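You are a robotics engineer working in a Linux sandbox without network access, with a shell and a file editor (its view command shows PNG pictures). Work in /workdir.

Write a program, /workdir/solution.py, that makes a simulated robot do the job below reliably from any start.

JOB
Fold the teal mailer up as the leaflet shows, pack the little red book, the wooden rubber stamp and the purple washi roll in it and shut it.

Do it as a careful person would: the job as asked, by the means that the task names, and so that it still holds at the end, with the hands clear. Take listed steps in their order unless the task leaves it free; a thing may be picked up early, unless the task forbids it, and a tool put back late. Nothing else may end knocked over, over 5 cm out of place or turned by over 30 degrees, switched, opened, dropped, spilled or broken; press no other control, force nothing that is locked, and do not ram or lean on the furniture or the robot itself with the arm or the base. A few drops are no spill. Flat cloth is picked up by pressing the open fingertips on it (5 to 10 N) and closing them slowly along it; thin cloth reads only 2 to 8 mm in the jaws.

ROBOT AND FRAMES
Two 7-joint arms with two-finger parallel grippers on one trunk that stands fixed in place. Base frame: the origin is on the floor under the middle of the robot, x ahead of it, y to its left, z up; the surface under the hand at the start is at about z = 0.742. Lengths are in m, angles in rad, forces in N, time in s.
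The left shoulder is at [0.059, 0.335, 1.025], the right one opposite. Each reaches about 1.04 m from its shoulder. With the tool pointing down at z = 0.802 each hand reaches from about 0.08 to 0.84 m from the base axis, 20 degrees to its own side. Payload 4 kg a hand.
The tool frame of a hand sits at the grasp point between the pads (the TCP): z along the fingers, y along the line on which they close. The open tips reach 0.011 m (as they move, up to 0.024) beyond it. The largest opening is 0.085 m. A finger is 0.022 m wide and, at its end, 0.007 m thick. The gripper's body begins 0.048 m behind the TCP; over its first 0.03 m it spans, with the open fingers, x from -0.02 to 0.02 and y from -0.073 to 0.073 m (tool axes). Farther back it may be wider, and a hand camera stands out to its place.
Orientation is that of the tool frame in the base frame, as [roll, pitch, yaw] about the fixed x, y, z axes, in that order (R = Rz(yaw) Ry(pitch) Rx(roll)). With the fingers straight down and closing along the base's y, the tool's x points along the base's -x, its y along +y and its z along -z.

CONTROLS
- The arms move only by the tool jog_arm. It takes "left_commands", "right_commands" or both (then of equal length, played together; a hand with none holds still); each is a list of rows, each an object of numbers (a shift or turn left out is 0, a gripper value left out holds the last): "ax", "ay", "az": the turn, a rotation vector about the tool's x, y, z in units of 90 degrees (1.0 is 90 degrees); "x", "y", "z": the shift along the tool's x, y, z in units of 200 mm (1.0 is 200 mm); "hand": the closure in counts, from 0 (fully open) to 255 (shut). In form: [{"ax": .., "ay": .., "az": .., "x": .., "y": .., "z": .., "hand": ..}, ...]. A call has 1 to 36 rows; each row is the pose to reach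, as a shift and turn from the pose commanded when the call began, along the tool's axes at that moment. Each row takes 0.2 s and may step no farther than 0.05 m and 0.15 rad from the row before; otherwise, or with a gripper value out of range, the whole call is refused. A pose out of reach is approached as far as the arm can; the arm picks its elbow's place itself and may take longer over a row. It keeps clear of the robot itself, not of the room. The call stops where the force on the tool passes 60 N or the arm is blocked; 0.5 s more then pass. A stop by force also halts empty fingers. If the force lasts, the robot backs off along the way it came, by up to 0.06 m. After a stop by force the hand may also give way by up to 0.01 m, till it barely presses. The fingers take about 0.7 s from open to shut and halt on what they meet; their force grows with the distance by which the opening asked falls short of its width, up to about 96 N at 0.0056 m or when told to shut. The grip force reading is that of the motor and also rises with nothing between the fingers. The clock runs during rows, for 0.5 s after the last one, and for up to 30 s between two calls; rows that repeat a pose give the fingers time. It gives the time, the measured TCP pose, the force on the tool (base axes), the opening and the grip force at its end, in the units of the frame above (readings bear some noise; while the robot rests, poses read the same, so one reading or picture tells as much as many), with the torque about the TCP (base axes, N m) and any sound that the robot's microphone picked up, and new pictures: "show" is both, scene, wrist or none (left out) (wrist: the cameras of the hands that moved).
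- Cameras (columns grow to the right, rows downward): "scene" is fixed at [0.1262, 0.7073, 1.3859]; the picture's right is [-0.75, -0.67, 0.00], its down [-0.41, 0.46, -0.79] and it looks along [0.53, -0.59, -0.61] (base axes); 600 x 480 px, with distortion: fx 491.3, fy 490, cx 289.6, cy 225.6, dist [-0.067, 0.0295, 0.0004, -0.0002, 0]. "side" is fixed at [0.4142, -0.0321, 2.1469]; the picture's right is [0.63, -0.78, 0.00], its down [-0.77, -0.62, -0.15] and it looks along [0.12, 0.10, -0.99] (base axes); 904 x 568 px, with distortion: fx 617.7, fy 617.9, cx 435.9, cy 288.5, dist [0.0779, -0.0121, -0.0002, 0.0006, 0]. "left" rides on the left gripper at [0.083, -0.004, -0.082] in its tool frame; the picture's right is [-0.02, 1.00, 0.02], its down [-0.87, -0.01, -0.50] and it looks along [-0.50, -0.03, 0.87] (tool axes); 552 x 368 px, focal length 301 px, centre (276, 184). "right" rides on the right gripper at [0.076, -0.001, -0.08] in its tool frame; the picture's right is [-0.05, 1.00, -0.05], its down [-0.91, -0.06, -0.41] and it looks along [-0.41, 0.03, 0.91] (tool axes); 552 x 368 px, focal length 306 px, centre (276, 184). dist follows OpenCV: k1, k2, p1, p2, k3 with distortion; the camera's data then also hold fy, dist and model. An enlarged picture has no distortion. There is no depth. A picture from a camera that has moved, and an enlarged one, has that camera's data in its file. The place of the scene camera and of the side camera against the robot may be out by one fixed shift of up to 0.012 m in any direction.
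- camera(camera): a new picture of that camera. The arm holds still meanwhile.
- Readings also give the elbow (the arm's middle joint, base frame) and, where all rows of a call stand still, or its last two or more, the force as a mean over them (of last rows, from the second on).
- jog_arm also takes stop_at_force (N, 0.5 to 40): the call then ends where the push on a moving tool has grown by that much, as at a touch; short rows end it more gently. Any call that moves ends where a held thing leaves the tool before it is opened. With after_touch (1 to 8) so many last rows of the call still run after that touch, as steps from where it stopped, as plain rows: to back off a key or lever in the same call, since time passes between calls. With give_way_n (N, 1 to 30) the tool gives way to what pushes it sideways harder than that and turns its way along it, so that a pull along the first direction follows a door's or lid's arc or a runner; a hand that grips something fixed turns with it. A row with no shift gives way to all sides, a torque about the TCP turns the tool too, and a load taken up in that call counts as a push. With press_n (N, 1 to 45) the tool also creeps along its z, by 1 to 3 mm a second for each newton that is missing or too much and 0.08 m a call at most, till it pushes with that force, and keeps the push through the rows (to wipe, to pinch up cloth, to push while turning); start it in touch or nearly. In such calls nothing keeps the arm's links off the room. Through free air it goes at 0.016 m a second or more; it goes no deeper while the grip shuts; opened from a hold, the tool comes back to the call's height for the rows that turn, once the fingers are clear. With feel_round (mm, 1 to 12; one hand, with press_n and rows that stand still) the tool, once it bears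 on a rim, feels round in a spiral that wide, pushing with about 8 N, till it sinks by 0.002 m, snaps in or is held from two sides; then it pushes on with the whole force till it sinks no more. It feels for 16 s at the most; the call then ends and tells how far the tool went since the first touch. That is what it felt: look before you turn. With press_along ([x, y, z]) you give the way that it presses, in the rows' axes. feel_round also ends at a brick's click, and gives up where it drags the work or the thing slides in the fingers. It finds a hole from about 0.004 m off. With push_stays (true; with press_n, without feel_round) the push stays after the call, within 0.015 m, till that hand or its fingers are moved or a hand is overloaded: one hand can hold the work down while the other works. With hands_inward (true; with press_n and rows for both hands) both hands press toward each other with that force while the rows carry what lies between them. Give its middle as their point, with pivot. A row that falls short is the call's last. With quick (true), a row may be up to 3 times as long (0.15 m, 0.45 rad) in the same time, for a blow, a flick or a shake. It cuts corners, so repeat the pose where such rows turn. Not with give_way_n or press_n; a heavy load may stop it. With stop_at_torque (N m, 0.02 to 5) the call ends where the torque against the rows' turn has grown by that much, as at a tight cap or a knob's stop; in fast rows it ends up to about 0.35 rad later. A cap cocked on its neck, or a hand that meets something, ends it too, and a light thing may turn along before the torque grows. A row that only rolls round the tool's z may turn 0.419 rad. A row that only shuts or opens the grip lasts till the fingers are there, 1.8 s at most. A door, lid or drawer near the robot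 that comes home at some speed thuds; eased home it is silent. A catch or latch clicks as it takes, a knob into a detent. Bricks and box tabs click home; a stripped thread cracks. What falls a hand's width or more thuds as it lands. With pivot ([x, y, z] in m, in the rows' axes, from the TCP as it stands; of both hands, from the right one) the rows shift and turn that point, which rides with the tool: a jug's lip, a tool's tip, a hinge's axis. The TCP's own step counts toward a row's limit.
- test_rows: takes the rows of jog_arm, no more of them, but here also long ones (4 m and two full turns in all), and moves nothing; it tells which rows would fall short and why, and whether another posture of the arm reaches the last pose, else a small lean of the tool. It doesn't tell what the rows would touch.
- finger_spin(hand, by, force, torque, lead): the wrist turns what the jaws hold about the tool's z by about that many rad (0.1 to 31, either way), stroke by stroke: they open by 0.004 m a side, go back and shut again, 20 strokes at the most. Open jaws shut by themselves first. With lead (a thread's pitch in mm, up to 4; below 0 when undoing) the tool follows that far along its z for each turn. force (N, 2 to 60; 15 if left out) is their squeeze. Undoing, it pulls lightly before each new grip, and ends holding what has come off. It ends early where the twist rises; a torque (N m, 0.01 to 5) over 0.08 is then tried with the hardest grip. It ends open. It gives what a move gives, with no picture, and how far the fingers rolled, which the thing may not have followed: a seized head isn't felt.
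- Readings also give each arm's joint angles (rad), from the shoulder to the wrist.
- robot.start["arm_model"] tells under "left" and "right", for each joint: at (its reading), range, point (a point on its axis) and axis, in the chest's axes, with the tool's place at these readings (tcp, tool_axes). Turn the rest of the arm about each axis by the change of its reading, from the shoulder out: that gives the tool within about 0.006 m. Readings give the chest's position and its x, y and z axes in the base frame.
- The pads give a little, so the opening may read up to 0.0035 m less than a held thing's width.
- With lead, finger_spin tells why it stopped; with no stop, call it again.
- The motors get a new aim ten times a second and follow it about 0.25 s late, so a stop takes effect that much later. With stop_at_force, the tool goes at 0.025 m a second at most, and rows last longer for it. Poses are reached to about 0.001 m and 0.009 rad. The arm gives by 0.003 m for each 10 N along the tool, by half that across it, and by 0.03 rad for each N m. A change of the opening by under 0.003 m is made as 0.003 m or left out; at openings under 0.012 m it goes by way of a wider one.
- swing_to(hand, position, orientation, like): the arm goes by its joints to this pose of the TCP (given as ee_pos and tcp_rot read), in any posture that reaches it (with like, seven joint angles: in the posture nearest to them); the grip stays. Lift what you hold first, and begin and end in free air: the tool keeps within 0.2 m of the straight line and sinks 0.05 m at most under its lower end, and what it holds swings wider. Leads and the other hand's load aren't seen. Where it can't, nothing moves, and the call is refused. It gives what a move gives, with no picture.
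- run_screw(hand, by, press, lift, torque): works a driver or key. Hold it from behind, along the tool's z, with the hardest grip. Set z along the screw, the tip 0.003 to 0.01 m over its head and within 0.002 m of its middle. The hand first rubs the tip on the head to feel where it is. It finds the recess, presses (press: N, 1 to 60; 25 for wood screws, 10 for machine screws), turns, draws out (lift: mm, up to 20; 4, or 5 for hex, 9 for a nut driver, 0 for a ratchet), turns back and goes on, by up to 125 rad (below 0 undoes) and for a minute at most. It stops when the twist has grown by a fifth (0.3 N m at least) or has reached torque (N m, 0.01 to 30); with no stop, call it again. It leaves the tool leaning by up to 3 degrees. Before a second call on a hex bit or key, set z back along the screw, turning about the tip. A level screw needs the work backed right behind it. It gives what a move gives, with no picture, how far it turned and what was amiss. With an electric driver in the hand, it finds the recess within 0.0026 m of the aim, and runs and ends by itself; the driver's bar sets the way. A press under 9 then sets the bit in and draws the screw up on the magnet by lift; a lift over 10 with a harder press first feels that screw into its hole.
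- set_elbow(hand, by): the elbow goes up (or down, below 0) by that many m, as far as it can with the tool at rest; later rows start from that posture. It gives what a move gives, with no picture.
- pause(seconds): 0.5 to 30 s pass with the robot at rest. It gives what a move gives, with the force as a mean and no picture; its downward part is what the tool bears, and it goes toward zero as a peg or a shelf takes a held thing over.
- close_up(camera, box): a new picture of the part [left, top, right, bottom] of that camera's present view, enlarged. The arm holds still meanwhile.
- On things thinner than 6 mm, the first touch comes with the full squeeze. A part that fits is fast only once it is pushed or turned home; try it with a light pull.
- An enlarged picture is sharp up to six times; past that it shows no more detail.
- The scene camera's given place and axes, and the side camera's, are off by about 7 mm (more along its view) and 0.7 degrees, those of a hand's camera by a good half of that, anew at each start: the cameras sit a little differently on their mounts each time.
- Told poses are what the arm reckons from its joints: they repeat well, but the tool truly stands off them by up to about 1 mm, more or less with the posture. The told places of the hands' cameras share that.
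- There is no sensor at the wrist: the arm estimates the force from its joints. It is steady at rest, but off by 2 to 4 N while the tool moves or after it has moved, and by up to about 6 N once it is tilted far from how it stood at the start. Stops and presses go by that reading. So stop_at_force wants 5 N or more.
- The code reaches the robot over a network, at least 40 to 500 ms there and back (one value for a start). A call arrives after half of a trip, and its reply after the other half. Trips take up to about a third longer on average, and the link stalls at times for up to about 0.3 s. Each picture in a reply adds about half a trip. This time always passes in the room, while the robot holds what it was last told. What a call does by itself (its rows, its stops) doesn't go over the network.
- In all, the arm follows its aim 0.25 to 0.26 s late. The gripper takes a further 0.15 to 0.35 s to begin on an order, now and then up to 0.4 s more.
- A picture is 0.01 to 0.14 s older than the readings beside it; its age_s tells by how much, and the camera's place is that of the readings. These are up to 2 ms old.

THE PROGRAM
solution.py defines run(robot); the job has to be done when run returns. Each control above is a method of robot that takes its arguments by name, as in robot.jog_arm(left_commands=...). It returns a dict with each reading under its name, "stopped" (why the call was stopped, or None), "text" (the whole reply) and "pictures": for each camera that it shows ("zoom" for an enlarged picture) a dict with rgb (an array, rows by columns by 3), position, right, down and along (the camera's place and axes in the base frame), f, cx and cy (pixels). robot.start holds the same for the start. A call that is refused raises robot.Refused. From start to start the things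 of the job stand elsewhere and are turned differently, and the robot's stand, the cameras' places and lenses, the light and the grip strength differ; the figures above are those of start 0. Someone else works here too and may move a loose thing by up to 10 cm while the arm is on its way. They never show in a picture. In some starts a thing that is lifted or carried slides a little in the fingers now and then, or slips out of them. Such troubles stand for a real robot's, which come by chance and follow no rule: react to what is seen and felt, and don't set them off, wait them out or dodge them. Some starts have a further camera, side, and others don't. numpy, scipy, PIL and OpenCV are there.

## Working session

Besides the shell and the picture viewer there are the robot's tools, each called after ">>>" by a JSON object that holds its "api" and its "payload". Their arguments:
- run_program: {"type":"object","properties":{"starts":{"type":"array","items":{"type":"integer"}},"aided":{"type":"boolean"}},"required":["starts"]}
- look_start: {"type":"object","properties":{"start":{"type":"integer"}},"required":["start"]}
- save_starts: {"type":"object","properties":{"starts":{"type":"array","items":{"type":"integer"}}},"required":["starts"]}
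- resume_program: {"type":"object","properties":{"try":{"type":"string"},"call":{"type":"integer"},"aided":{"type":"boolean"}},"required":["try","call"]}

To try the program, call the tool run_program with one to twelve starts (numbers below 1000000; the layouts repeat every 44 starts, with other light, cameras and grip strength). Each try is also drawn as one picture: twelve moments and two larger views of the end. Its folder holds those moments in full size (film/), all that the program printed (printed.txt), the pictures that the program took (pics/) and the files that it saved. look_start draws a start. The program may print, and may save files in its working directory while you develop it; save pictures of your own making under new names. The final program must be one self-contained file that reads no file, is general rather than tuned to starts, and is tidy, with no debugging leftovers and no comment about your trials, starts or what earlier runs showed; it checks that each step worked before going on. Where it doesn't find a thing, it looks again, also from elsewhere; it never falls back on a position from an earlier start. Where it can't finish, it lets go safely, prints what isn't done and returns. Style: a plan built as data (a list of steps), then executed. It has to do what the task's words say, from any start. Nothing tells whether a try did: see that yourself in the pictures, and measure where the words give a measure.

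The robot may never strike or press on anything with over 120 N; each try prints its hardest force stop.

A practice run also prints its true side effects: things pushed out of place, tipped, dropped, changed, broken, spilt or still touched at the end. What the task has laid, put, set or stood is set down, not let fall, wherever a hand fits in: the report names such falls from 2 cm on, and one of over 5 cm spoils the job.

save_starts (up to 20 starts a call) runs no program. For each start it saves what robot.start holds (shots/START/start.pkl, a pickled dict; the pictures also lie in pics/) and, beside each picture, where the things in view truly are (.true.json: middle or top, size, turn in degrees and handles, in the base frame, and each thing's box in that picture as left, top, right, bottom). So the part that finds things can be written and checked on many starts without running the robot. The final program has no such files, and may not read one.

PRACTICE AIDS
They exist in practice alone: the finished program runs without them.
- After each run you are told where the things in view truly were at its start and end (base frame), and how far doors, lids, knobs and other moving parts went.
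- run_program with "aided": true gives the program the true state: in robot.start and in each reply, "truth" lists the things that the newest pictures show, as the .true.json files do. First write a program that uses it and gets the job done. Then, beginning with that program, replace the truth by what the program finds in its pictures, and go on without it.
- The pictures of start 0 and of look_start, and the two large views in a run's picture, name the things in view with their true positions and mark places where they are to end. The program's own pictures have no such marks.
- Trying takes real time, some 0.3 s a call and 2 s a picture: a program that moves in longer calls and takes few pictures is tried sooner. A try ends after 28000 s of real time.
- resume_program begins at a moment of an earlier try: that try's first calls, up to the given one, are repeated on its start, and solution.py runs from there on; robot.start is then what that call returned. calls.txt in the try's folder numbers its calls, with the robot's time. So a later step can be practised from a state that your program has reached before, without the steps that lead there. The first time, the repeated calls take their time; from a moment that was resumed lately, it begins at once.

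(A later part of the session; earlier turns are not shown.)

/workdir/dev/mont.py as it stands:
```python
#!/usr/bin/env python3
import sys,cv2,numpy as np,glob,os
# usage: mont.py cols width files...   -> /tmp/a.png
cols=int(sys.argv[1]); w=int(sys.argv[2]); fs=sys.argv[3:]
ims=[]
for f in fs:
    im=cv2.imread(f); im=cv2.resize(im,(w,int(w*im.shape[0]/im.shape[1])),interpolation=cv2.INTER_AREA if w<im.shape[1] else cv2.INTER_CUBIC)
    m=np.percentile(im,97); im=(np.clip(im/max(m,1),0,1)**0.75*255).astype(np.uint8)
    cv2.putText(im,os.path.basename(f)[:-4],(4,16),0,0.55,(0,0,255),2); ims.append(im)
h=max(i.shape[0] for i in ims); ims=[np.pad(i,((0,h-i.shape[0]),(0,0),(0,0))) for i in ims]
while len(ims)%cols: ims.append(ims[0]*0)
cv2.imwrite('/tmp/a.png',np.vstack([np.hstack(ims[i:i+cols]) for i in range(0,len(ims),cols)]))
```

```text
truly, at the end (base frame, m): teal mailer middle [0.503, 0.198, 0.747], turned -90.0 degrees; little red book middle [0.505, 0.244, 0.756], turned -3.0 degrees; teal mailer inside top [0.507, 0.198, 0.748], turned -90.0 degrees; wooden rubber stamp middle [0.479, 0.172, 0.757], turned 90.0 degrees; purple washi roll middle [0.53, 0.168, 0.756], turned 165.0 degrees; teal mailer left wall top middle [0.503, 0.293, 0.82], turned to 88.4 degrees (shut 90.0, open 0.0); teal mailer right wall top middle [0.503, 0.102, 0.82], turned to 88.1 degrees (shut 90.0, open 0.0); teal mailer left lid wing middle [0.505, 0.284, 0.79], turned to 92.0 degrees (shut 90.0, open 0.0); teal mailer lid middle [0.503, 0.198, 0.818], turned to 91.5 degrees (shut 90.0, open 0.0); teal mailer left front ear middle [0.47, 0.293, 0.782], turned to 89.5 degrees (shut 90.0, open 0.0); teal mailer right back ear middle [0.535, 0.102, 0.782], turned to 89.5 degrees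 (shut 90.0, open 0.0); teal mailer left inner wall middle [0.503, 0.289, 0.784], turned to 91.1 degrees (shut 90.0, open 0.0); teal mailer left outer wall middle [0.503, 0.296, 0.784], turned to 89.6 degrees (shut 90.0, open 0.0); teal mailer right outer wall middle [0.503, 0.099, 0.784], turned to 89.6 degrees (shut 90.0, open 0.0); teal mailer right lid wing middle [0.504, 0.113, 0.79], turned to 94.4 degrees (shut 90.0, open 0.0); teal mailer left back ear middle [0.535, 0.293, 0.782], turned to 89.5 degrees (shut 90.0, open 0.0)
truly, parts that move: teal mailer back wall turns from 90 (shut) to 0 (open) degrees: -0 at the start, -0 to 163.2 on the way, 90.8 at the end; teal mailer left back ear turns from 90 (shut) to 0 (open) degrees: 0 at the start, -78.8 to 165.7 on the way, 89.5 at the end; teal mailer lid turns from 90 (shut) to 0 (open) degrees: -0 at the start, -26.4 to 91.5 on the way, 91.5 at the end; teal mailer left lid wing turns from 90 (shut) to 0 (open) degrees: 0 at the start, 0 to 157.5 on the way, 92 at the end; teal mailer left outer wall turns from 90 (shut) to 0 (open) degrees: -0 at the start, -0 to 90.4 on the way, 89.6 at the end; teal mailer right back ear turns from 90 (shut) to 0 (open) degrees: 0 at the start, -78.8 to 161.8 on the way, 89.5 at the end; teal mailer left wall top turns from 90 (shut) to 0 (open) degrees: 0 at the start, 0 to 99.2 on the way, 88.4 at the end; teal mailer right lid wing turns from 90 (shut) to 0 (open) degrees: 0 at the start, 0 to 161.5 on the way, 94.4 at the end
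The mailer is folded, packed and shut.

start 2030: the program ran to its end; ended at 710 s after 403 calls; force stops 0; side effects: none; picture: runs/077_start2030/film.png
truly, at the start (base frame, m): teal mailer middle [0.488, 0.225, 0.735], turned -90.0 degrees; little red book middle [0.645, -0.224, 0.747], turned 87.0 degrees; teal mailer inside top [0.492, 0.225, 0.736], turned -90.0 degrees; wooden rubber stamp middle [0.557, -0.21, 0.748], turned 165.0 degrees; purple washi roll middle [0.483, -0.219, 0.748], turned -2.0 degrees; teal mailer right front ear middle [0.393, 0.104, 0.735], turned to -0.0 degrees (shut 90.0, open 0.0); teal mailer front wall middle [0.392, 0.226, 0.735], turned to -0.0 degrees (shut 90.0, open 0.0); teal mailer right outer wall middle [0.487, 0.09, 0.735], turned to -0.0 degrees (shut 90.0, open 0.0); teal mailer right wall top middle [0.486, 0.05, 0.735], turned to 0.0 degrees (shut 90.0, open 0.0); order board middle [0.553, -0.229, 0.74], turned -94.0 degrees; teal mailer right inner wall middle [0.486, 0.011, 0.735], turned to 0.0 degrees (shut 90.0, open 0.0); teal mailer right back ear middle [0.581, 0.103, 0.735], turned to 0.0 degrees (shut 90.0, open 0.0); teal mailer back wall middle [0.583, 0.224, 0.735], turned to -0.0 degrees (shut 90.0, open 0.0); teal mailer left front ear middle [0.395, 0.347, 0.735], turned to -0.0 degrees (shut 90.0, open 0.0); teal mailer left outer wall middle [0.489, 0.36, 0.735], turned to -0.0 degrees (shut 90.0, open 0.0); teal mailer left back ear middle [0.583, 0.346, 0.735], turned to 0.0 degrees (shut 90.0, open 0.0)
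truly, at the end (base frame, m): teal mailer middle [0.507, 0.204, 0.735], turned -90.0 degrees; little red book middle [0.512, 0.25, 0.744], turned -2.0 degrees; teal mailer inside top [0.511, 0.204, 0.736], turned -90.0 degrees; wooden rubber stamp middle [0.481, 0.174, 0.745], turned -90.0 degrees; purple washi roll middle [0.531, 0.172, 0.745], turned 27.0 degrees; teal mailer left wall top middle [0.507, 0.299, 0.808], turned to 88.6 degrees (shut 90.0, open 0.0); teal mailer right wall top middle [0.506, 0.109, 0.808], turned to 86.7 degrees (shut 90.0, open 0.0); teal mailer left lid wing middle [0.509, 0.29, 0.778], turned to 92.4 degrees (shut 90.0, open 0.0); teal mailer lid middle [0.507, 0.204, 0.805], turned to 91.4 degrees (shut 90.0, open 0.0); teal mailer left front ear middle [0.474, 0.299, 0.77], turned to 89.5 degrees (shut 90.0, open 0.0); teal mailer right back ear middle [0.538, 0.109, 0.77], turned to 89.5 degrees (shut 90.0, open 0.0); teal mailer left inner wall middle [0.507, 0.295, 0.772], turned to 90.9 degrees (shut 90.0, open 0.0); teal mailer left outer wall middle [0.507, 0.302, 0.772], turned to 89.6 degrees (shut 90.0, open 0.0); teal mailer right outer wall middle [0.506, 0.105, 0.772], turned to 89.6 degrees (shut 90.0, open 0.0); teal mailer right lid wing middle [0.508, 0.118, 0.778], turned to 92.8 degrees (shut 90.0, open 0.0); teal mailer left back ear middle [0.539, 0.299, 0.77], turned to 89.5 degrees (shut 90.0, open 0.0)
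truly, parts that move: teal mailer right front ear turns from 90 (shut) to 0 (open) degrees: -0 at the start, -78.2 to 170.8 on the way, 89.5 at the end; teal mailer front wall turns from 90 (shut) to 0 (open) degrees: -0 at the start, -0 to 161.3 on the way, 89.4 at the end; teal mailer right outer wall turns from 90 (shut) to 0 (open) degrees: -0 at the start, -0 to 90.4 on the way, 89.6 at the end; teal mailer right wall top turns from 90 (shut) to 0 (open) degrees: 0 at the start, -0.2 to 99.3 on the way, 86.7 at the end; teal mailer right inner wall turns from 90 (shut) to 0 (open) degrees: 0 at the start, 0 to 101.7 on the way, 92.7 at the end; teal mailer right back ear turns from 90 (shut) to 0 (open) degrees: 0 at the start, -71.5 to 161.8 on the way, 89.5 at the end; teal mailer back wall turns from 90 (shut) to 0 (open) degrees: -0 at the start, -0 to 161.4 on the way, 90.9 at the end; teal mailer left front ear turns from 90 (shut) to 0 (open) degrees: -0 at the start, -78.2 to 171.2 on the way, 89.5 at the end
The mailer is folded, packed and shut.

start 2031: the program ran to its end; ended at 694 s after 386 calls; force stops 0; side effects: none; picture: runs/077_start2031/film.png
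truly, at the start (base frame, m): teal mailer middle [0.412, 0.214, 0.746], turned -77.0 degrees; little red book middle [0.519, -0.209, 0.759], turned 142.0 degrees; teal mailer inside top [0.415, 0.214, 0.748], turned -77.0 degrees; wooden rubber stamp middle [0.43, -0.226, 0.759], turned 111.0 degrees; purple washi roll middle [0.345, -0.231, 0.759], turned -171.0 degrees; teal mailer back wall middle [0.505, 0.235, 0.746], turned to -0.0 degrees (shut 90.0, open 0.0); order board middle [0.439, -0.217, 0.752], turned -94.0 degrees; teal mailer lid middle [0.596, 0.257, 0.746], turned to -0.0 degrees (shut 90.0, open 0.0); teal mailer left back ear middle [0.475, 0.353, 0.746], turned to 0.0 degrees (shut 90.0, open 0.0); teal mailer right back ear middle [0.531, 0.117, 0.746], turned to 0.0 degrees (shut 90.0, open 0.0); teal mailer left outer wall middle [0.381, 0.345, 0.746], turned to -0.0 degrees (shut 90.0, open 0.0); teal mailer left lid wing middle [0.57, 0.368, 0.746], turned to 0.0 degrees (shut 90.0, open 0.0); teal mailer right outer wall middle [0.442, 0.082, 0.746], turned to -0.0 degrees (shut 90.0, open 0.0); teal mailer right lid wing middle [0.622, 0.145, 0.746], turned to 0.0 degrees (shut 90.0, open 0.0); teal mailer front wall middle [0.319, 0.192, 0.746], turned to 0.0 degrees (shut 90.0, open 0.0); teal mailer left wall top middle [0.372, 0.384, 0.746], turned to 0.0 degrees (shut 90.0, open 0.0)
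truly, at the end (base frame, m): teal mailer middle [0.493, 0.202, 0.746], turned -90.0 degrees; little red book middle [0.495, 0.252, 0.756], turned 178.0 degrees; teal mailer inside top [0.497, 0.202, 0.748], turned -90.0 degrees; wooden rubber stamp middle [0.464, 0.175, 0.756], turned -91.0 degrees; purple washi roll middle [0.521, 0.172, 0.756], turned -140.0 degrees; teal mailer left wall top middle [0.493, 0.297, 0.819], turned to 87.8 degrees (shut 90.0, open 0.0); teal mailer right wall top middle [0.492, 0.106, 0.819], turned to 87.2 degrees (shut 90.0, open 0.0); teal mailer left lid wing middle [0.495, 0.287, 0.79], turned to 92.3 degrees (shut 90.0, open 0.0); teal mailer right back ear middle [0.524, 0.106, 0.781], turned to 89.5 degrees (shut 90.0, open 0.0); teal mailer left front ear middle [0.461, 0.297, 0.782], turned to 89.5 degrees (shut 90.0, open 0.0); teal mailer lid middle [0.493, 0.202, 0.817], turned to 91.5 degrees (shut 90.0, open 0.0); teal mailer left inner wall middle [0.493, 0.293, 0.784], turned to 91.7 degrees (shut 90.0, open 0.0); teal mailer left outer wall middle [0.493, 0.3, 0.783], turned to 89.6 degrees (shut 90.0, open 0.0); teal mailer right outer wall middle [0.492, 0.103, 0.783], turned to 89.6 degrees (shut 90.0, open 0.0); teal mailer right lid wing middle [0.494, 0.116, 0.79], turned to 92.8 degrees (shut 90.0, open 0.0); teal mailer right inner wall middle [0.492, 0.11, 0.784], turned to 92.2 degrees (shut 90.0, open 0.0)
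truly, parts that move: teal mailer back wall turns from 90 (shut) to 0 (open) degrees: -0 at the start, -0 to 163.2 on the way, 90.8 at the end; teal mailer lid turns from 90 (shut) to 0 (open) degrees: -0 at the start, -26.6 to 91.5 on the way, 91.5 at the end; teal mailer left back ear turns from 90 (shut) to 0 (open) degrees: 0 at the start, -78.8 to 162.7 on the way, 89.5 at the end; teal mailer right back ear turns from 90 (shut) to 0 (open) degrees: 0 at the start, -78.8 to 165 on the way, 89.5 at the end; teal mailer left outer wall turns from 90 (shut) to 0 (open) degrees: -0 at the start, -0 to 90.3 on the way, 89.6 at the end; teal mailer left lid wing turns from 90 (shut) to 0 (open) degrees: 0 at the start, 0 to 158 on the way, 92.3 at the end; teal mailer right outer wall turns from 90 (shut) to 0 (open) degrees: -0 at the start, -0 to 90.4 on the way, 89.6 at the end; teal mailer right lid wing turns from 90 (shut) to 0 (open) degrees: 0 at the start, 0 to 159.5 on the way, 92.8 at the end
The mailer is folded, packed and shut.

start 2032: the program ran to its end; ended at 761 s after 387 calls; force stops 0; side effects: none; picture: runs/077_start2032/film.png
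truly, at the start (base frame, m): teal mailer middle [0.394, 0.217, 0.737], turned -81.0 degrees; little red book middle [0.635, -0.159, 0.749], turned -172.0 degrees; teal mailer inside top [0.398, 0.217, 0.739], turned -81.0 degrees; wooden rubber stamp middle [0.552, -0.196, 0.75], turned -78.0 degrees; purple washi roll middle [0.479, -0.192, 0.749], turned -158.0 degrees; teal mailer left lid wing middle [0.563, 0.36, 0.737], turned to 0.0 degrees (shut 90.0, open 0.0); teal mailer lid middle [0.581, 0.247, 0.737], turned to -0.0 degrees (shut 90.0, open 0.0); teal mailer left back ear middle [0.468, 0.352, 0.737], turned to 0.0 degrees (shut 90.0, open 0.0); teal mailer back wall middle [0.488, 0.232, 0.737], turned to -0.0 degrees (shut 90.0, open 0.0); teal mailer tuck flap middle [0.67, 0.261, 0.737], turned to -0.0 degrees (shut 90.0, open 0.0); teal mailer right lid wing middle [0.599, 0.134, 0.737], turned to 0.0 degrees (shut 90.0, open 0.0); teal mailer left outer wall middle [0.373, 0.35, 0.737], turned to -0.0 degrees (shut 90.0, open 0.0); teal mailer right back ear middle [0.506, 0.112, 0.737], turned to 0.0 degrees (shut 90.0, open 0.0); teal mailer left wall top middle [0.366, 0.389, 0.737], turned to 0.0 degrees (shut 90.0, open 0.0); teal mailer left inner wall middle [0.36, 0.428, 0.737], turned to 0.0 degrees (shut 90.0, open 0.0); teal mailer right outer wall middle [0.415, 0.084, 0.737], turned to -0.0 degrees (shut 90.0, open 0.0)
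truly, at the end (base frame, m): teal mailer middle [0.507, 0.199, 0.737], turned -90.0 degrees; little red book middle [0.515, 0.246, 0.747], turned -4.0 degrees; teal mailer inside top [0.511, 0.199, 0.739], turned -90.0 degrees; wooden rubber stamp middle [0.484, 0.172, 0.747], turned -90.0 degrees; purple washi roll middle [0.538, 0.169, 0.747], turned -129.0 degrees; teal mailer left wall top middle [0.508, 0.294, 0.811], turned to 89.5 degrees (shut 90.0, open 0.0); teal mailer right wall top middle [0.506, 0.104, 0.811], turned to 86.3 degrees (shut 90.0, open 0.0); teal mailer left lid wing middle [0.509, 0.285, 0.781], turned to 92.4 degrees (shut 90.0, open 0.0); teal mailer lid middle [0.508, 0.199, 0.808], turned to 91.5 degrees (shut 90.0, open 0.0); teal mailer right back ear middle [0.538, 0.103, 0.772], turned to 89.5 degrees (shut 90.0, open 0.0); teal mailer left front ear middle [0.475, 0.294, 0.773], turned to 89.5 degrees (shut 90.0, open 0.0); teal mailer left inner wall middle [0.508, 0.29, 0.775], turned to 89.9 degrees (shut 90.0, open 0.0); teal mailer left outer wall middle [0.508, 0.297, 0.774], turned to 89.6 degrees (shut 90.0, open 0.0); teal mailer right outer wall middle [0.506, 0.1, 0.774], turned to 89.6 degrees (shut 90.0, open 0.0); teal mailer right lid wing middle [0.508, 0.114, 0.781], turned to 94.4 degrees (shut 90.0, open 0.0); teal mailer right inner wall middle [0.506, 0.107, 0.775], turned to 93.1 degrees (shut 90.0, open 0.0)
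truly, parts that move: teal mailer left lid wing turns from 90 (shut) to 0 (open) degrees: 0 at the start, 0 to 158.3 on the way, 92.4 at the end; teal mailer lid turns from 90 (shut) to 0 (open) degrees: -0 at the start, -26.5 to 91.5 on the way, 91.5 at the end; teal mailer left back ear turns from 90 (shut) to 0 (open) degrees: 0 at the start, -78.8 to 166.5 on the way, 89.5 at the end; teal mailer back wall turns from 90 (shut) to 0 (open) degrees: -0 at the start, -0 to 163.2 on the way, 90.8 at the end; teal mailer tuck flap turns from 90 (shut) to 0 (open) degrees: -0 at the start, -1.1 to 120.1 on the way, 88.1 at the end; teal mailer right lid wing turns from 90 (shut) to 0 (open) degrees: 0 at the start, 0 to 161.1 on the way, 94.4 at the end; teal mailer left outer wall turns from 90 (shut) to 0 (open) degrees: -0 at the start, -0 to 90.4 on the way, 89.6 at the end; teal mailer right back ear turns from 90 (shut) to 0 (open) degrees: 0 at the start, -78.8 to 161.9 on the way, 89.5 at the end
The mailer is folded, packed and shut.

start 2033: the program ran to its end; ended at 698 s after 388 calls; force stops 0; side effects: none; picture: runs/077_start2033/film.png
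truly, at the start (base frame, m): teal mailer middle [0.42, 0.274, 0.744], turned -61.0 degrees; little red book middle [0.546, -0.142, 0.756], turned -148.0 degrees; teal mailer inside top [0.423, 0.276, 0.745], turned -61.0 degrees; wooden rubber stamp middle [0.436, -0.144, 0.757], turned 117.0 degrees; purple washi roll middle [0.368, -0.183, 0.756], turned -52.0 degrees; teal mailer back wall middle [0.504, 0.32, 0.744], turned to -0.0 degrees (shut 90.0, open 0.0); teal mailer right back ear middle [0.561, 0.213, 0.744], turned to 0.0 degrees (shut 90.0, open 0.0); teal mailer right outer wall middle [0.485, 0.156, 0.744], turned to -0.0 degrees (shut 90.0, open 0.0); teal mailer front wall middle [0.337, 0.228, 0.744], turned to 0.0 degrees (shut 90.0, open 0.0); teal mailer left back ear middle [0.444, 0.426, 0.744], turned to 0.0 degrees (shut 90.0, open 0.0); teal mailer lid middle [0.586, 0.365, 0.744], turned to -0.0 degrees (shut 90.0, open 0.0); teal mailer left outer wall middle [0.355, 0.392, 0.744], turned to -0.0 degrees (shut 90.0, open 0.0); teal mailer right wall top middle [0.504, 0.121, 0.744], turned to 0.0 degrees (shut 90.0, open 0.0); order board middle [0.457, -0.151, 0.749], turned -85.0 degrees; teal mailer right front ear middle [0.396, 0.122, 0.744], turned to -0.0 degrees (shut 90.0, open 0.0); teal mailer right lid wing middle [0.641, 0.265, 0.744], turned to 0.0 degrees (shut 90.0, open 0.0)
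truly, at the end (base frame, m): teal mailer middle [0.502, 0.2, 0.744], turned -89.0 degrees; little red book middle [0.504, 0.247, 0.753], turned -2.0 degrees; teal mailer inside top [0.506, 0.2, 0.745], turned -89.0 degrees; wooden rubber stamp middle [0.474, 0.172, 0.754], turned -90.0 degrees; purple washi roll middle [0.529, 0.169, 0.753], turned -22.0 degrees; teal mailer left wall top middle [0.501, 0.295, 0.817], turned to 86.8 degrees (shut 90.0, open 0.0); teal mailer right wall top middle [0.503, 0.105, 0.817], turned to 87.4 degrees (shut 90.0, open 0.0); teal mailer left lid wing middle [0.503, 0.285, 0.787], turned to 93.4 degrees (shut 90.0, open 0.0); teal mailer lid middle [0.503, 0.2, 0.815], turned to 91.5 degrees (shut 90.0, open 0.0); teal mailer left front ear middle [0.468, 0.295, 0.779], turned to 89.5 degrees (shut 90.0, open 0.0); teal mailer right back ear middle [0.535, 0.105, 0.779], turned to 89.5 degrees (shut 90.0, open 0.0); teal mailer left inner wall middle [0.501, 0.291, 0.781], turned to 92.6 degrees (shut 90.0, open 0.0); teal mailer left outer wall middle [0.501, 0.299, 0.781], turned to 89.6 degrees (shut 90.0, open 0.0); teal mailer right outer wall middle [0.503, 0.101, 0.781], turned to 89.6 degrees (shut 90.0, open 0.0); teal mailer right lid wing middle [0.505, 0.114, 0.787], turned to 93.0 degrees (shut 90.0, open 0.0); teal mailer right inner wall middle [0.503, 0.109, 0.781], turned to 92.1 degrees (shut 90.0, open 0.0)
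truly, parts that move: teal mailer back wall turns from 90 (shut) to 0 (open) degrees: -0 at the start, -0 to 163.2 on the way, 90.8 at the end; teal mailer right back ear turns from 90 (shut) to 0 (open) degrees: 0 at the start, -78.8 to 162.1 on the way, 89.5 at the end; teal mailer right outer wall turns from 90 (shut) to 0 (open) degrees: -0 at the start, -0 to 90.3 on the way, 89.6 at the end; teal mailer front wall turns from 90 (shut) to 0 (open) degrees: 0 at the start, 0 to 161.3 on the way, 89.4 at the end; teal mailer left back ear turns from 90 (shut) to 0 (open) degrees: 0 at the start, -78.8 to 162.7 on the way, 89.5 at the end; teal mailer lid turns from 90 (shut) to 0 (open) degrees: -0 at the start, -26.5 to 91.5 on the way, 91.5 at the end; teal mailer left outer wall turns from 90 (shut) to 0 (open) degrees: -0 at the start, -0 to 90.4 on the way, 89.6 at the end; teal mailer right wall top turns from 90 (shut) to 0 (open) degrees: 0 at the start, -0.3 to 98.8 on the way, 87.4 at the end
The mailer is folded, packed and shut.

start 2034: the program ran to its end; ended at 835 s after 388 calls; force stops 0; side effects: none; picture: runs/077_start2034/film.png
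truly, at the start (base frame, m): teal mailer middle [0.549, 0.338, 0.745], turned -120.0 degrees; little red book middle [0.617, -0.069, 0.757], turned 22.0 degrees; teal mailer inside top [0.553, 0.336, 0.747], turned -120.0 degrees; wooden rubber stamp middle [0.54, -0.074, 0.758], turned -66.0 degrees; purple washi roll middle [0.43, -0.046, 0.758], turned -7.0 degrees; teal mailer right front ear middle [0.407, 0.279, 0.745], turned to -0.0 degrees (shut 90.0, open 0.0); teal mailer front wall middle [0.467, 0.385, 0.745], turned to 0.0 degrees (shut 90.0, open 0.0); teal mailer right outer wall middle [0.482, 0.221, 0.745], turned to -0.0 degrees (shut 90.0, open 0.0); teal mailer right wall top middle [0.462, 0.186, 0.745], turned to 0.0 degrees (shut 90.0, open 0.0); teal mailer right inner wall middle [0.443, 0.152, 0.745], turned to 0.0 degrees (shut 90.0, open 0.0); teal mailer right back ear middle [0.571, 0.186, 0.745], turned to 0.0 degrees (shut 90.0, open 0.0); teal mailer back wall middle [0.632, 0.29, 0.745], turned to -0.0 degrees (shut 90.0, open 0.0); order board middle [0.533, -0.063, 0.751], turned -89.0 degrees; teal mailer left front ear middle [0.528, 0.49, 0.745], turned to -0.0 degrees (shut 90.0, open 0.0); teal mailer left outer wall middle [0.617, 0.455, 0.745], turned to -0.0 degrees (shut 90.0, open 0.0); teal mailer left back ear middle [0.691, 0.396, 0.745], turned to 0.0 degrees (shut 90.0, open 0.0)
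truly, at the end (base frame, m): teal mailer middle [0.477, 0.233, 0.745], turned -89.0 degrees; little red book middle [0.477, 0.28, 0.754], turned -180.0 degrees; wooden rubber stamp middle [0.45, 0.205, 0.755], turned 90.0 degrees; purple washi roll middle [0.503, 0.204, 0.755], turned 23.0 degrees; teal mailer left wall top middle [0.476, 0.328, 0.819], turned to 87.1 degrees (shut 90.0, open 0.0); teal mailer right wall top middle [0.478, 0.138, 0.819], turned to 86.5 degrees (shut 90.0, open 0.0); teal mailer left lid wing middle [0.478, 0.318, 0.789], turned to 93.7 degrees (shut 90.0, open 0.0); teal mailer lid middle [0.477, 0.233, 0.816], turned to 91.5 degrees (shut 90.0, open 0.0); teal mailer left front ear middle [0.443, 0.328, 0.781], turned to 89.5 degrees (shut 90.0, open 0.0); teal mailer right back ear middle [0.51, 0.138, 0.78], turned to 89.5 degrees (shut 90.0, open 0.0); teal mailer left inner wall middle [0.476, 0.324, 0.783], turned to 92.3 degrees (shut 90.0, open 0.0); teal mailer left outer wall middle [0.476, 0.331, 0.782], turned to 89.6 degrees (shut 90.0, open 0.0); teal mailer right outer wall middle [0.478, 0.134, 0.782], turned to 89.6 degrees (shut 90.0, open 0.0); teal mailer right lid wing middle [0.48, 0.148, 0.789], turned to 93.5 degrees (shut 90.0, open 0.0); teal mailer left back ear middle [0.508, 0.328, 0.78], turned to 89.5 degrees (shut 90.0, open 0.0); teal mailer right inner wall middle [0.478, 0.141, 0.783], turned to 92.9 degrees (shut 90.0, open 0.0)
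truly, parts that move: teal mailer right front ear turns from 90 (shut) to 0 (open) degrees: -0 at the start, -78.2 to 172 on the way, 89.5 at the end; teal mailer front wall turns from 90 (shut) to 0 (open) degrees: 0 at the start, 0 to 161.3 on the way, 89.4 at the end; teal mailer right outer wall turns from 90 (shut) to 0 (open) degrees: -0 at the start, -0 to 90.4 on the way, 89.6 at the end; teal mailer right wall top turns from 90 (shut) to 0 (open) degrees: 0 at the start, -0.4 to 99.1 on the way, 86.5 at the end; teal mailer right inner wall turns from 90 (shut) to 0 (open) degrees: 0 at the start, 0 to 109.6 on the way, 92.9 at the end; teal mailer right back ear turns from 90 (shut) to 0 (open) degrees: 0 at the start, -78.8 to 162.8 on the way, 89.5 at the end; teal mailer back wall turns from 90 (shut) to 0 (open) degrees: -0 at the start, -0 to 163 on the way, 90.8 at the end; teal mailer left front ear turns from 90 (shut) to 0 (open) degrees: -0 at the start, -78.2 to 171.2 on the way, 89.5 at the end
The mailer is folded, packed and shut.

start 2035: the program ran to its end; ended at 821 s after 398 calls; force stops 0; side effects: none; picture: runs/077_start2035/film.png
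truly, at the start (base frame, m): teal mailer middle [0.436, 0.256, 0.737], turned -58.0 degrees; little red book middle [0.542, -0.22, 0.749], turned -13.0 degrees; teal mailer inside top [0.44, 0.258, 0.738], turned -58.0 degrees; wooden rubber stamp middle [0.461, -0.191, 0.75], turned -37.0 degrees; purple washi roll middle [0.369, -0.2, 0.749], turned -20.0 degrees; order board middle [0.452, -0.217, 0.742], turned -88.0 degrees; teal mailer right front ear middle [0.421, 0.103, 0.737], turned to -0.0 degrees (shut 90.0, open 0.0); teal mailer front wall middle [0.355, 0.205, 0.737], turned to 0.0 degrees (shut 90.0, open 0.0); teal mailer right outer wall middle [0.508, 0.141, 0.737], turned to -0.0 degrees (shut 90.0, open 0.0); teal mailer right wall top middle [0.529, 0.107, 0.737], turned to 0.0 degrees (shut 90.0, open 0.0); folded red t-shirt middle [0.604, -0.409, 0.765]; teal mailer right inner wall middle [0.549, 0.074, 0.737], turned to 0.0 degrees (shut 90.0, open 0.0); teal mailer right back ear middle [0.58, 0.202, 0.737], turned to 0.0 degrees (shut 90.0, open 0.0); teal mailer back wall middle [0.517, 0.306, 0.737], turned to -0.0 degrees (shut 90.0, open 0.0); folded red t-shirt middle [0.611, -0.404, 0.745]; teal mailer left front ear middle [0.292, 0.309, 0.737], turned to -0.0 degrees (shut 90.0, open 0.0)
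truly, at the end (base frame, m): teal mailer middle [0.501, 0.203, 0.737], turned -90.0 degrees; little red book middle [0.505, 0.25, 0.746], turned 177.0 degrees; teal mailer inside top [0.505, 0.203, 0.738], turned -90.0 degrees; wooden rubber stamp middle [0.476, 0.176, 0.747], turned 90.0 degrees; purple washi roll middle [0.529, 0.173, 0.746], turned 11.0 degrees; teal mailer left wall top middle [0.501, 0.299, 0.81], turned to 88.1 degrees (shut 90.0, open 0.0); teal mailer right wall top middle [0.501, 0.108, 0.81], turned to 86.4 degrees (shut 90.0, open 0.0); teal mailer left lid wing middle [0.503, 0.289, 0.78], turned to 93.6 degrees (shut 90.0, open 0.0); teal mailer lid middle [0.502, 0.203, 0.807], turned to 91.5 degrees (shut 90.0, open 0.0); teal mailer right back ear middle [0.533, 0.108, 0.771], turned to 89.5 degrees (shut 90.0, open 0.0); teal mailer left front ear middle [0.468, 0.299, 0.772], turned to 89.5 degrees (shut 90.0, open 0.0); teal mailer left inner wall middle [0.501, 0.295, 0.774], turned to 91.3 degrees (shut 90.0, open 0.0); teal mailer left outer wall middle [0.501, 0.302, 0.773], turned to 89.6 degrees (shut 90.0, open 0.0); teal mailer right outer wall middle [0.501, 0.105, 0.773], turned to 89.6 degrees (shut 90.0, open 0.0); teal mailer right lid wing middle [0.503, 0.118, 0.78], turned to 92.9 degrees (shut 90.0, open 0.0); teal mailer right inner wall middle [0.501, 0.112, 0.774], turned to 93.0 degrees (shut 90.0, open 0.0)
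truly, parts that move: teal mailer right front ear turns from 90 (shut) to 0 (open) degrees: -0 at the start, -78.8 to 170.5 on the way, 89.5 at the end; teal mailer front wall turns from 90 (shut) to 0 (open) degrees: 0 at the start, 0 to 161.5 on the way, 89.4 at the end; teal mailer right outer wall turns from 90 (shut) to 0 (open) degrees: -0 at the start, -0 to 90.3 on the way, 89.6 at the end; teal mailer right wall top turns from 90 (shut) to 0 (open) degrees: 0 at the start, -0.3 to 99 on the way, 86.4 at the end; teal mailer right inner wall turns from 90 (shut) to 0 (open) degrees: 0 at the start, 0 to 111 on the way, 93 at the end; teal mailer right back ear turns from 90 (shut) to 0 (open) degrees: 0 at the start, -78.8 to 161.2 on the way, 89.5 at the end; teal mailer back wall turns from 90 (shut) to 0 (open) degrees: -0 at the start, -0 to 163.2 on the way, 90.8 at the end; teal mailer left front ear turns from 90 (shut) to 0 (open) degrees: -0 at the start, -78.8 to 171.7 on the way, 89.5 at the end
The mailer is folded, packed and shut.
```

```bash
cd /workdir && files=""; for s in $(seq 2024 2035); do f=$(ls runs/077_start$s/pics/*_zoom.png | tail -1); files="$files $f"; done; python3 dev/mont.py 4 320 $files
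```

```text
(no output)
```

View /tmp/a.png

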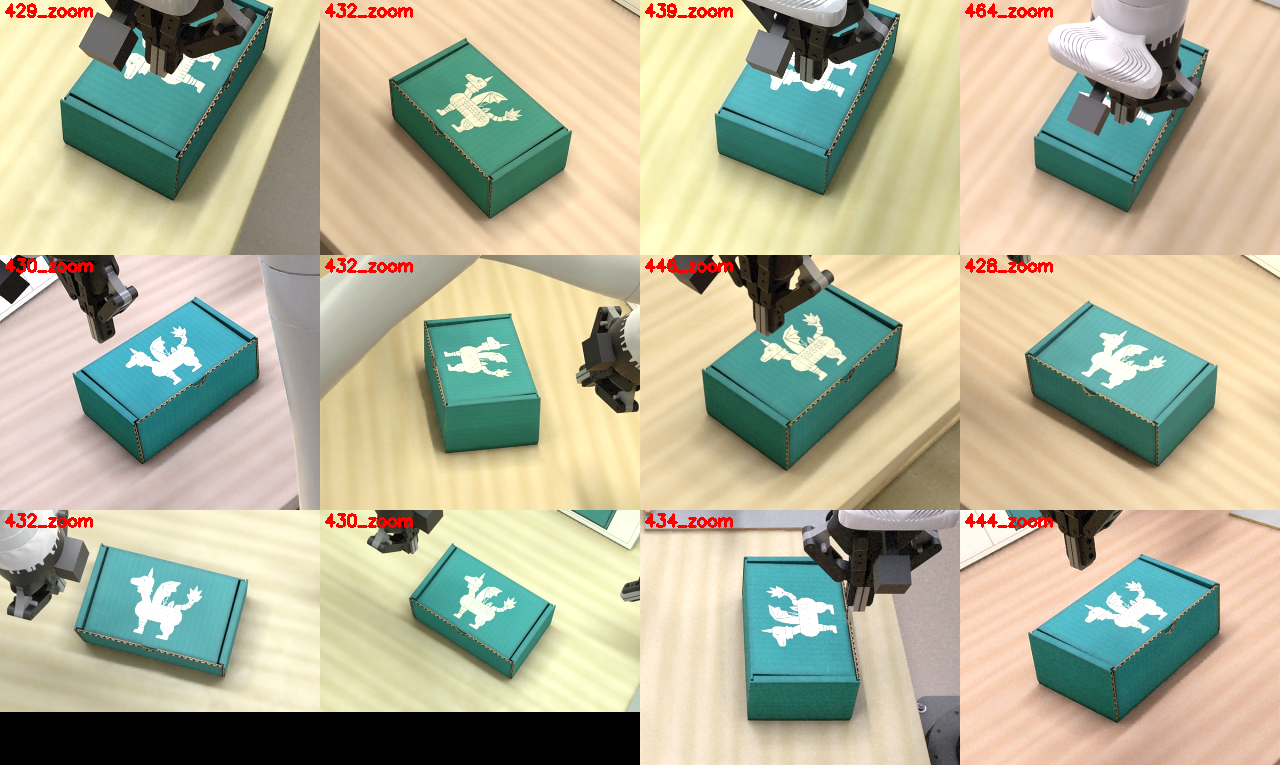

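>>> {"api": "run_program", "payload": {"starts": [2036,2037,2038,2039,2040,2041,2042,2043,2044,2045]}}

```text
start 2036: the program ran to its end; ended at 712 s after 410 calls; force stops 0; side effects: none; picture: runs/078_start2036/film.png
truly, at the start (base frame, m): teal mailer middle [0.499, 0.275, 0.742], turned -54.0 degrees; little red book middle [0.536, -0.2, 0.754], turned -96.0 degrees; teal mailer inside top [0.502, 0.277, 0.743], turned -54.0 degrees; wooden rubber stamp middle [0.47, -0.193, 0.755], turned 90.0 degrees; purple washi roll middle [0.409, -0.179, 0.754], turned -54.0 degrees; teal mailer front wall middle [0.422, 0.219, 0.742], turned to 0.0 degrees (shut 90.0, open 0.0); teal mailer back wall middle [0.576, 0.332, 0.742], turned to -0.0 degrees (shut 90.0, open 0.0); teal mailer right outer wall middle [0.579, 0.166, 0.742], turned to -0.0 degrees (shut 90.0, open 0.0); teal mailer right front ear middle [0.495, 0.121, 0.742], turned to -0.0 degrees (shut 90.0, open 0.0); teal mailer left front ear middle [0.351, 0.317, 0.742], turned to -0.0 degrees (shut 90.0, open 0.0); teal mailer left outer wall middle [0.419, 0.384, 0.742], turned to -0.0 degrees (shut 90.0, open 0.0); order board middle [0.48, -0.196, 0.747], turned -97.0 degrees; teal mailer right back ear middle [0.646, 0.233, 0.742], turned to 0.0 degrees (shut 90.0, open 0.0); teal mailer right wall top middle [0.602, 0.134, 0.742], turned to 0.0 degrees (shut 90.0, open 0.0); teal mailer left back ear middle [0.503, 0.428, 0.742], turned to 0.0 degrees (shut 90.0, open 0.0); teal mailer left wall top middle [0.395, 0.416, 0.742], turned to 0.0 degrees (shut 90.0, open 0.0)
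truly, at the end (base frame, m): teal mailer middle [0.502, 0.197, 0.742], turned -90.0 degrees; little red book middle [0.504, 0.238, 0.751], turned -180.0 degrees; wooden rubber stamp middle [0.477, 0.169, 0.752], turned 90.0 degrees; purple washi roll middle [0.531, 0.167, 0.751], turned -24.0 degrees; teal mailer left wall top middle [0.502, 0.293, 0.815], turned to 86.9 degrees (shut 90.0, open 0.0); teal mailer right wall top middle [0.502, 0.102, 0.815], turned to 87.1 degrees (shut 90.0, open 0.0); teal mailer left lid wing middle [0.503, 0.283, 0.785], turned to 93.4 degrees (shut 90.0, open 0.0); teal mailer lid middle [0.503, 0.197, 0.813], turned to 91.5 degrees (shut 90.0, open 0.0); teal mailer right back ear middle [0.534, 0.102, 0.777], turned to 89.5 degrees (shut 90.0, open 0.0); teal mailer left front ear middle [0.469, 0.292, 0.777], turned to 89.5 degrees (shut 90.0, open 0.0); teal mailer left inner wall middle [0.502, 0.289, 0.779], turned to 92.6 degrees (shut 90.0, open 0.0); teal mailer left outer wall middle [0.502, 0.296, 0.779], turned to 89.6 degrees (shut 90.0, open 0.0); teal mailer right outer wall middle [0.502, 0.099, 0.779], turned to 89.6 degrees (shut 90.0, open 0.0); teal mailer right lid wing middle [0.504, 0.112, 0.785], turned to 93.5 degrees (shut 90.0, open 0.0); teal mailer right inner wall middle [0.502, 0.106, 0.779], turned to 92.3 degrees (shut 90.0, open 0.0); teal mailer left back ear middle [0.534, 0.293, 0.777], turned to 89.5 degrees (shut 90.0, open 0.0)
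truly, parts that move: teal mailer front wall turns from 90 (shut) to 0 (open) degrees: 0 at the start, 0 to 161.4 on the way, 89.4 at the end; teal mailer back wall turns from 90 (shut) to 0 (open) degrees: -0 at the start, -0 to 163.1 on the way, 90.8 at the end; teal mailer right outer wall turns from 90 (shut) to 0 (open) degrees: -0 at the start, -0.1 to 90.4 on the way, 89.6 at the end; teal mailer right front ear turns from 90 (shut) to 0 (open) degrees: -0 at the start, -78.3 to 172 on the way, 89.5 at the end; teal mailer left front ear turns from 90 (shut) to 0 (open) degrees: -0 at the start, -78.3 to 171.4 on the way, 89.5 at the end; teal mailer left outer wall turns from 90 (shut) to 0 (open) degrees: -0 at the start, -0 to 90.3 on the way, 89.6 at the end; teal mailer right back ear turns from 90 (shut) to 0 (open) degrees: 0 at the start, -78.8 to 162.9 on the way, 89.5 at the end; teal mailer right wall top turns from 90 (shut) to 0 (open) degrees: 0 at the start, -0.4 to 99.3 on the way, 87.1 at the end
The mailer is folded, packed and shut.

start 2037: the program ran to its end; ended at 862 s after 372 calls; force stops 0; side effects: none; picture: runs/078_start2037/film.png
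truly, at the start (base frame, m): teal mailer middle [0.49, 0.216, 0.737], turned -94.0 degrees; little red book middle [0.613, -0.203, 0.75], turned 12.0 degrees; teal mailer inside top [0.494, 0.216, 0.739], turned -94.0 degrees; wooden rubber stamp middle [0.537, -0.206, 0.75], turned 94.0 degrees; purple washi roll middle [0.471, -0.174, 0.75], turned 130.0 degrees; order board middle [0.546, -0.199, 0.743], turned -91.0 degrees; teal mailer left outer wall middle [0.499, 0.351, 0.737], turned to -0.0 degrees (shut 90.0, open 0.0); teal mailer left back ear middle [0.592, 0.331, 0.737], turned to 0.0 degrees (shut 90.0, open 0.0); teal mailer back wall middle [0.585, 0.21, 0.737], turned to -0.0 degrees (shut 90.0, open 0.0); teal mailer left wall top middle [0.502, 0.391, 0.737], turned to 0.0 degrees (shut 90.0, open 0.0); teal mailer left front ear middle [0.404, 0.344, 0.737], turned to -0.0 degrees (shut 90.0, open 0.0); teal mailer left inner wall middle [0.505, 0.43, 0.737], turned to 0.0 degrees (shut 90.0, open 0.0); teal mailer front wall middle [0.395, 0.223, 0.737], turned to 0.0 degrees (shut 90.0, open 0.0); teal mailer left lid wing middle [0.687, 0.317, 0.737], turned to 0.0 degrees (shut 90.0, open 0.0); teal mailer lid middle [0.679, 0.203, 0.737], turned to -0.0 degrees (shut 90.0, open 0.0); teal mailer right inner wall middle [0.475, 0.003, 0.737], turned to 0.0 degrees (shut 90.0, open 0.0)
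truly, at the end (base frame, m): teal mailer middle [0.504, 0.2, 0.737], turned -89.0 degrees; little red book middle [0.508, 0.252, 0.747], turned 179.0 degrees; teal mailer inside top [0.508, 0.2, 0.739], turned -89.0 degrees; wooden rubber stamp middle [0.478, 0.172, 0.747], turned 91.0 degrees; purple washi roll middle [0.53, 0.17, 0.747], turned 161.0 degrees; teal mailer left wall top middle [0.502, 0.295, 0.811], turned to 87.6 degrees (shut 90.0, open 0.0); teal mailer right wall top middle [0.505, 0.104, 0.811], turned to 86.5 degrees (shut 90.0, open 0.0); teal mailer left lid wing middle [0.504, 0.285, 0.781], turned to 93.5 degrees (shut 90.0, open 0.0); teal mailer lid middle [0.504, 0.2, 0.808], turned to 91.5 degrees (shut 90.0, open 0.0); teal mailer right back ear middle [0.537, 0.105, 0.772], turned to 89.5 degrees (shut 90.0, open 0.0); teal mailer left front ear middle [0.469, 0.294, 0.773], turned to 89.5 degrees (shut 90.0, open 0.0); teal mailer left inner wall middle [0.502, 0.291, 0.775], turned to 91.8 degrees (shut 90.0, open 0.0); teal mailer left outer wall middle [0.502, 0.298, 0.774], turned to 89.6 degrees (shut 90.0, open 0.0); teal mailer right outer wall middle [0.505, 0.101, 0.774], turned to 89.6 degrees (shut 90.0, open 0.0); teal mailer right lid wing middle [0.507, 0.115, 0.781], turned to 94.2 degrees (shut 90.0, open 0.0); teal mailer right inner wall middle [0.505, 0.108, 0.775], turned to 92.9 degrees (shut 90.0, open 0.0)
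truly, parts that move: teal mailer left outer wall turns from 90 (shut) to 0 (open) degrees: -0 at the start, -0 to 90.3 on the way, 89.6 at the end; teal mailer left back ear turns from 90 (shut) to 0 (open) degrees: 0 at the start, -78.8 to 164.5 on the way, 89.5 at the end; teal mailer back wall turns from 90 (shut) to 0 (open) degrees: -0 at the start, -0 to 163 on the way, 90.8 at the end; teal mailer left wall top turns from 90 (shut) to 0 (open) degrees: 0 at the start, 0 to 98.7 on the way, 87.6 at the end; teal mailer left front ear turns from 90 (shut) to 0 (open) degrees: -0 at the start, -78.9 to 170.7 on the way, 89.5 at the end; teal mailer left inner wall turns from 90 (shut) to 0 (open) degrees: 0 at the start, 0 to 106.1 on the way, 91.8 at the end; teal mailer front wall turns from 90 (shut) to 0 (open) degrees: 0 at the start, 0 to 161.6 on the way, 89.4 at the end; teal mailer left lid wing turns from 90 (shut) to 0 (open) degrees: 0 at the start, 0 to 159.6 on the way, 93.5 at the end
The mailer is folded, packed and shut.

start 2038: the program ran to its end; ended at 664 s after 374 calls; force stops 0; side effects: none; picture: runs/078_start2038/film.png
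truly, at the start (base frame, m): teal mailer middle [0.502, 0.198, 0.75], turned -75.0 degrees; little red book middle [0.587, -0.233, 0.763], turned -137.0 degrees; teal mailer inside top [0.506, 0.199, 0.751], turned -75.0 degrees; wooden rubber stamp middle [0.43, -0.217, 0.763], turned -148.0 degrees; purple washi roll middle [0.5, -0.249, 0.763], turned -170.0 degrees; teal mailer back wall middle [0.594, 0.223, 0.75], turned to -0.0 degrees (shut 90.0, open 0.0); teal mailer front wall middle [0.41, 0.173, 0.75], turned to 0.0 degrees (shut 90.0, open 0.0); teal mailer right outer wall middle [0.537, 0.067, 0.75], turned to -0.0 degrees (shut 90.0, open 0.0); teal mailer left outer wall middle [0.466, 0.328, 0.75], turned to -0.0 degrees (shut 90.0, open 0.0); order board middle [0.504, -0.238, 0.756], turned -87.0 degrees; teal mailer right back ear middle [0.625, 0.105, 0.75], turned to 0.0 degrees (shut 90.0, open 0.0); teal mailer right front ear middle [0.443, 0.056, 0.75], turned to -0.0 degrees (shut 90.0, open 0.0); teal mailer left back ear middle [0.561, 0.339, 0.75], turned to 0.0 degrees (shut 90.0, open 0.0); teal mailer left front ear middle [0.379, 0.29, 0.75], turned to -0.0 degrees (shut 90.0, open 0.0); teal mailer right wall top middle [0.548, 0.029, 0.75], turned to 0.0 degrees (shut 90.0, open 0.0); teal mailer left wall top middle [0.456, 0.366, 0.75], turned to 0.0 degrees (shut 90.0, open 0.0)
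truly, at the end (base frame, m): teal mailer middle [0.504, 0.203, 0.75], turned -90.0 degrees; little red book middle [0.506, 0.252, 0.76], turned -2.0 degrees; teal mailer inside top [0.508, 0.203, 0.751], turned -90.0 degrees; wooden rubber stamp middle [0.478, 0.176, 0.76], turned -90.0 degrees; purple washi roll middle [0.53, 0.175, 0.76], turned -138.0 degrees; teal mailer left wall top middle [0.504, 0.298, 0.823], turned to 88.2 degrees (shut 90.0, open 0.0); teal mailer right wall top middle [0.504, 0.108, 0.823], turned to 88.8 degrees (shut 90.0, open 0.0); teal mailer left lid wing middle [0.506, 0.289, 0.793], turned to 92.8 degrees (shut 90.0, open 0.0); teal mailer right back ear middle [0.536, 0.108, 0.784], turned to 89.5 degrees (shut 90.0, open 0.0); teal mailer lid middle [0.505, 0.203, 0.82], turned to 91.5 degrees (shut 90.0, open 0.0); teal mailer left front ear middle [0.472, 0.298, 0.785], turned to 89.5 degrees (shut 90.0, open 0.0); teal mailer left inner wall middle [0.504, 0.294, 0.787], turned to 91.2 degrees (shut 90.0, open 0.0); teal mailer left outer wall middle [0.504, 0.301, 0.786], turned to 89.6 degrees (shut 90.0, open 0.0); teal mailer right outer wall middle [0.504, 0.104, 0.786], turned to 89.6 degrees (shut 90.0, open 0.0); teal mailer right lid wing middle [0.506, 0.118, 0.793], turned to 93.8 degrees (shut 90.0, open 0.0); teal mailer right inner wall middle [0.504, 0.111, 0.787], turned to 90.6 degrees (shut 90.0, open 0.0)
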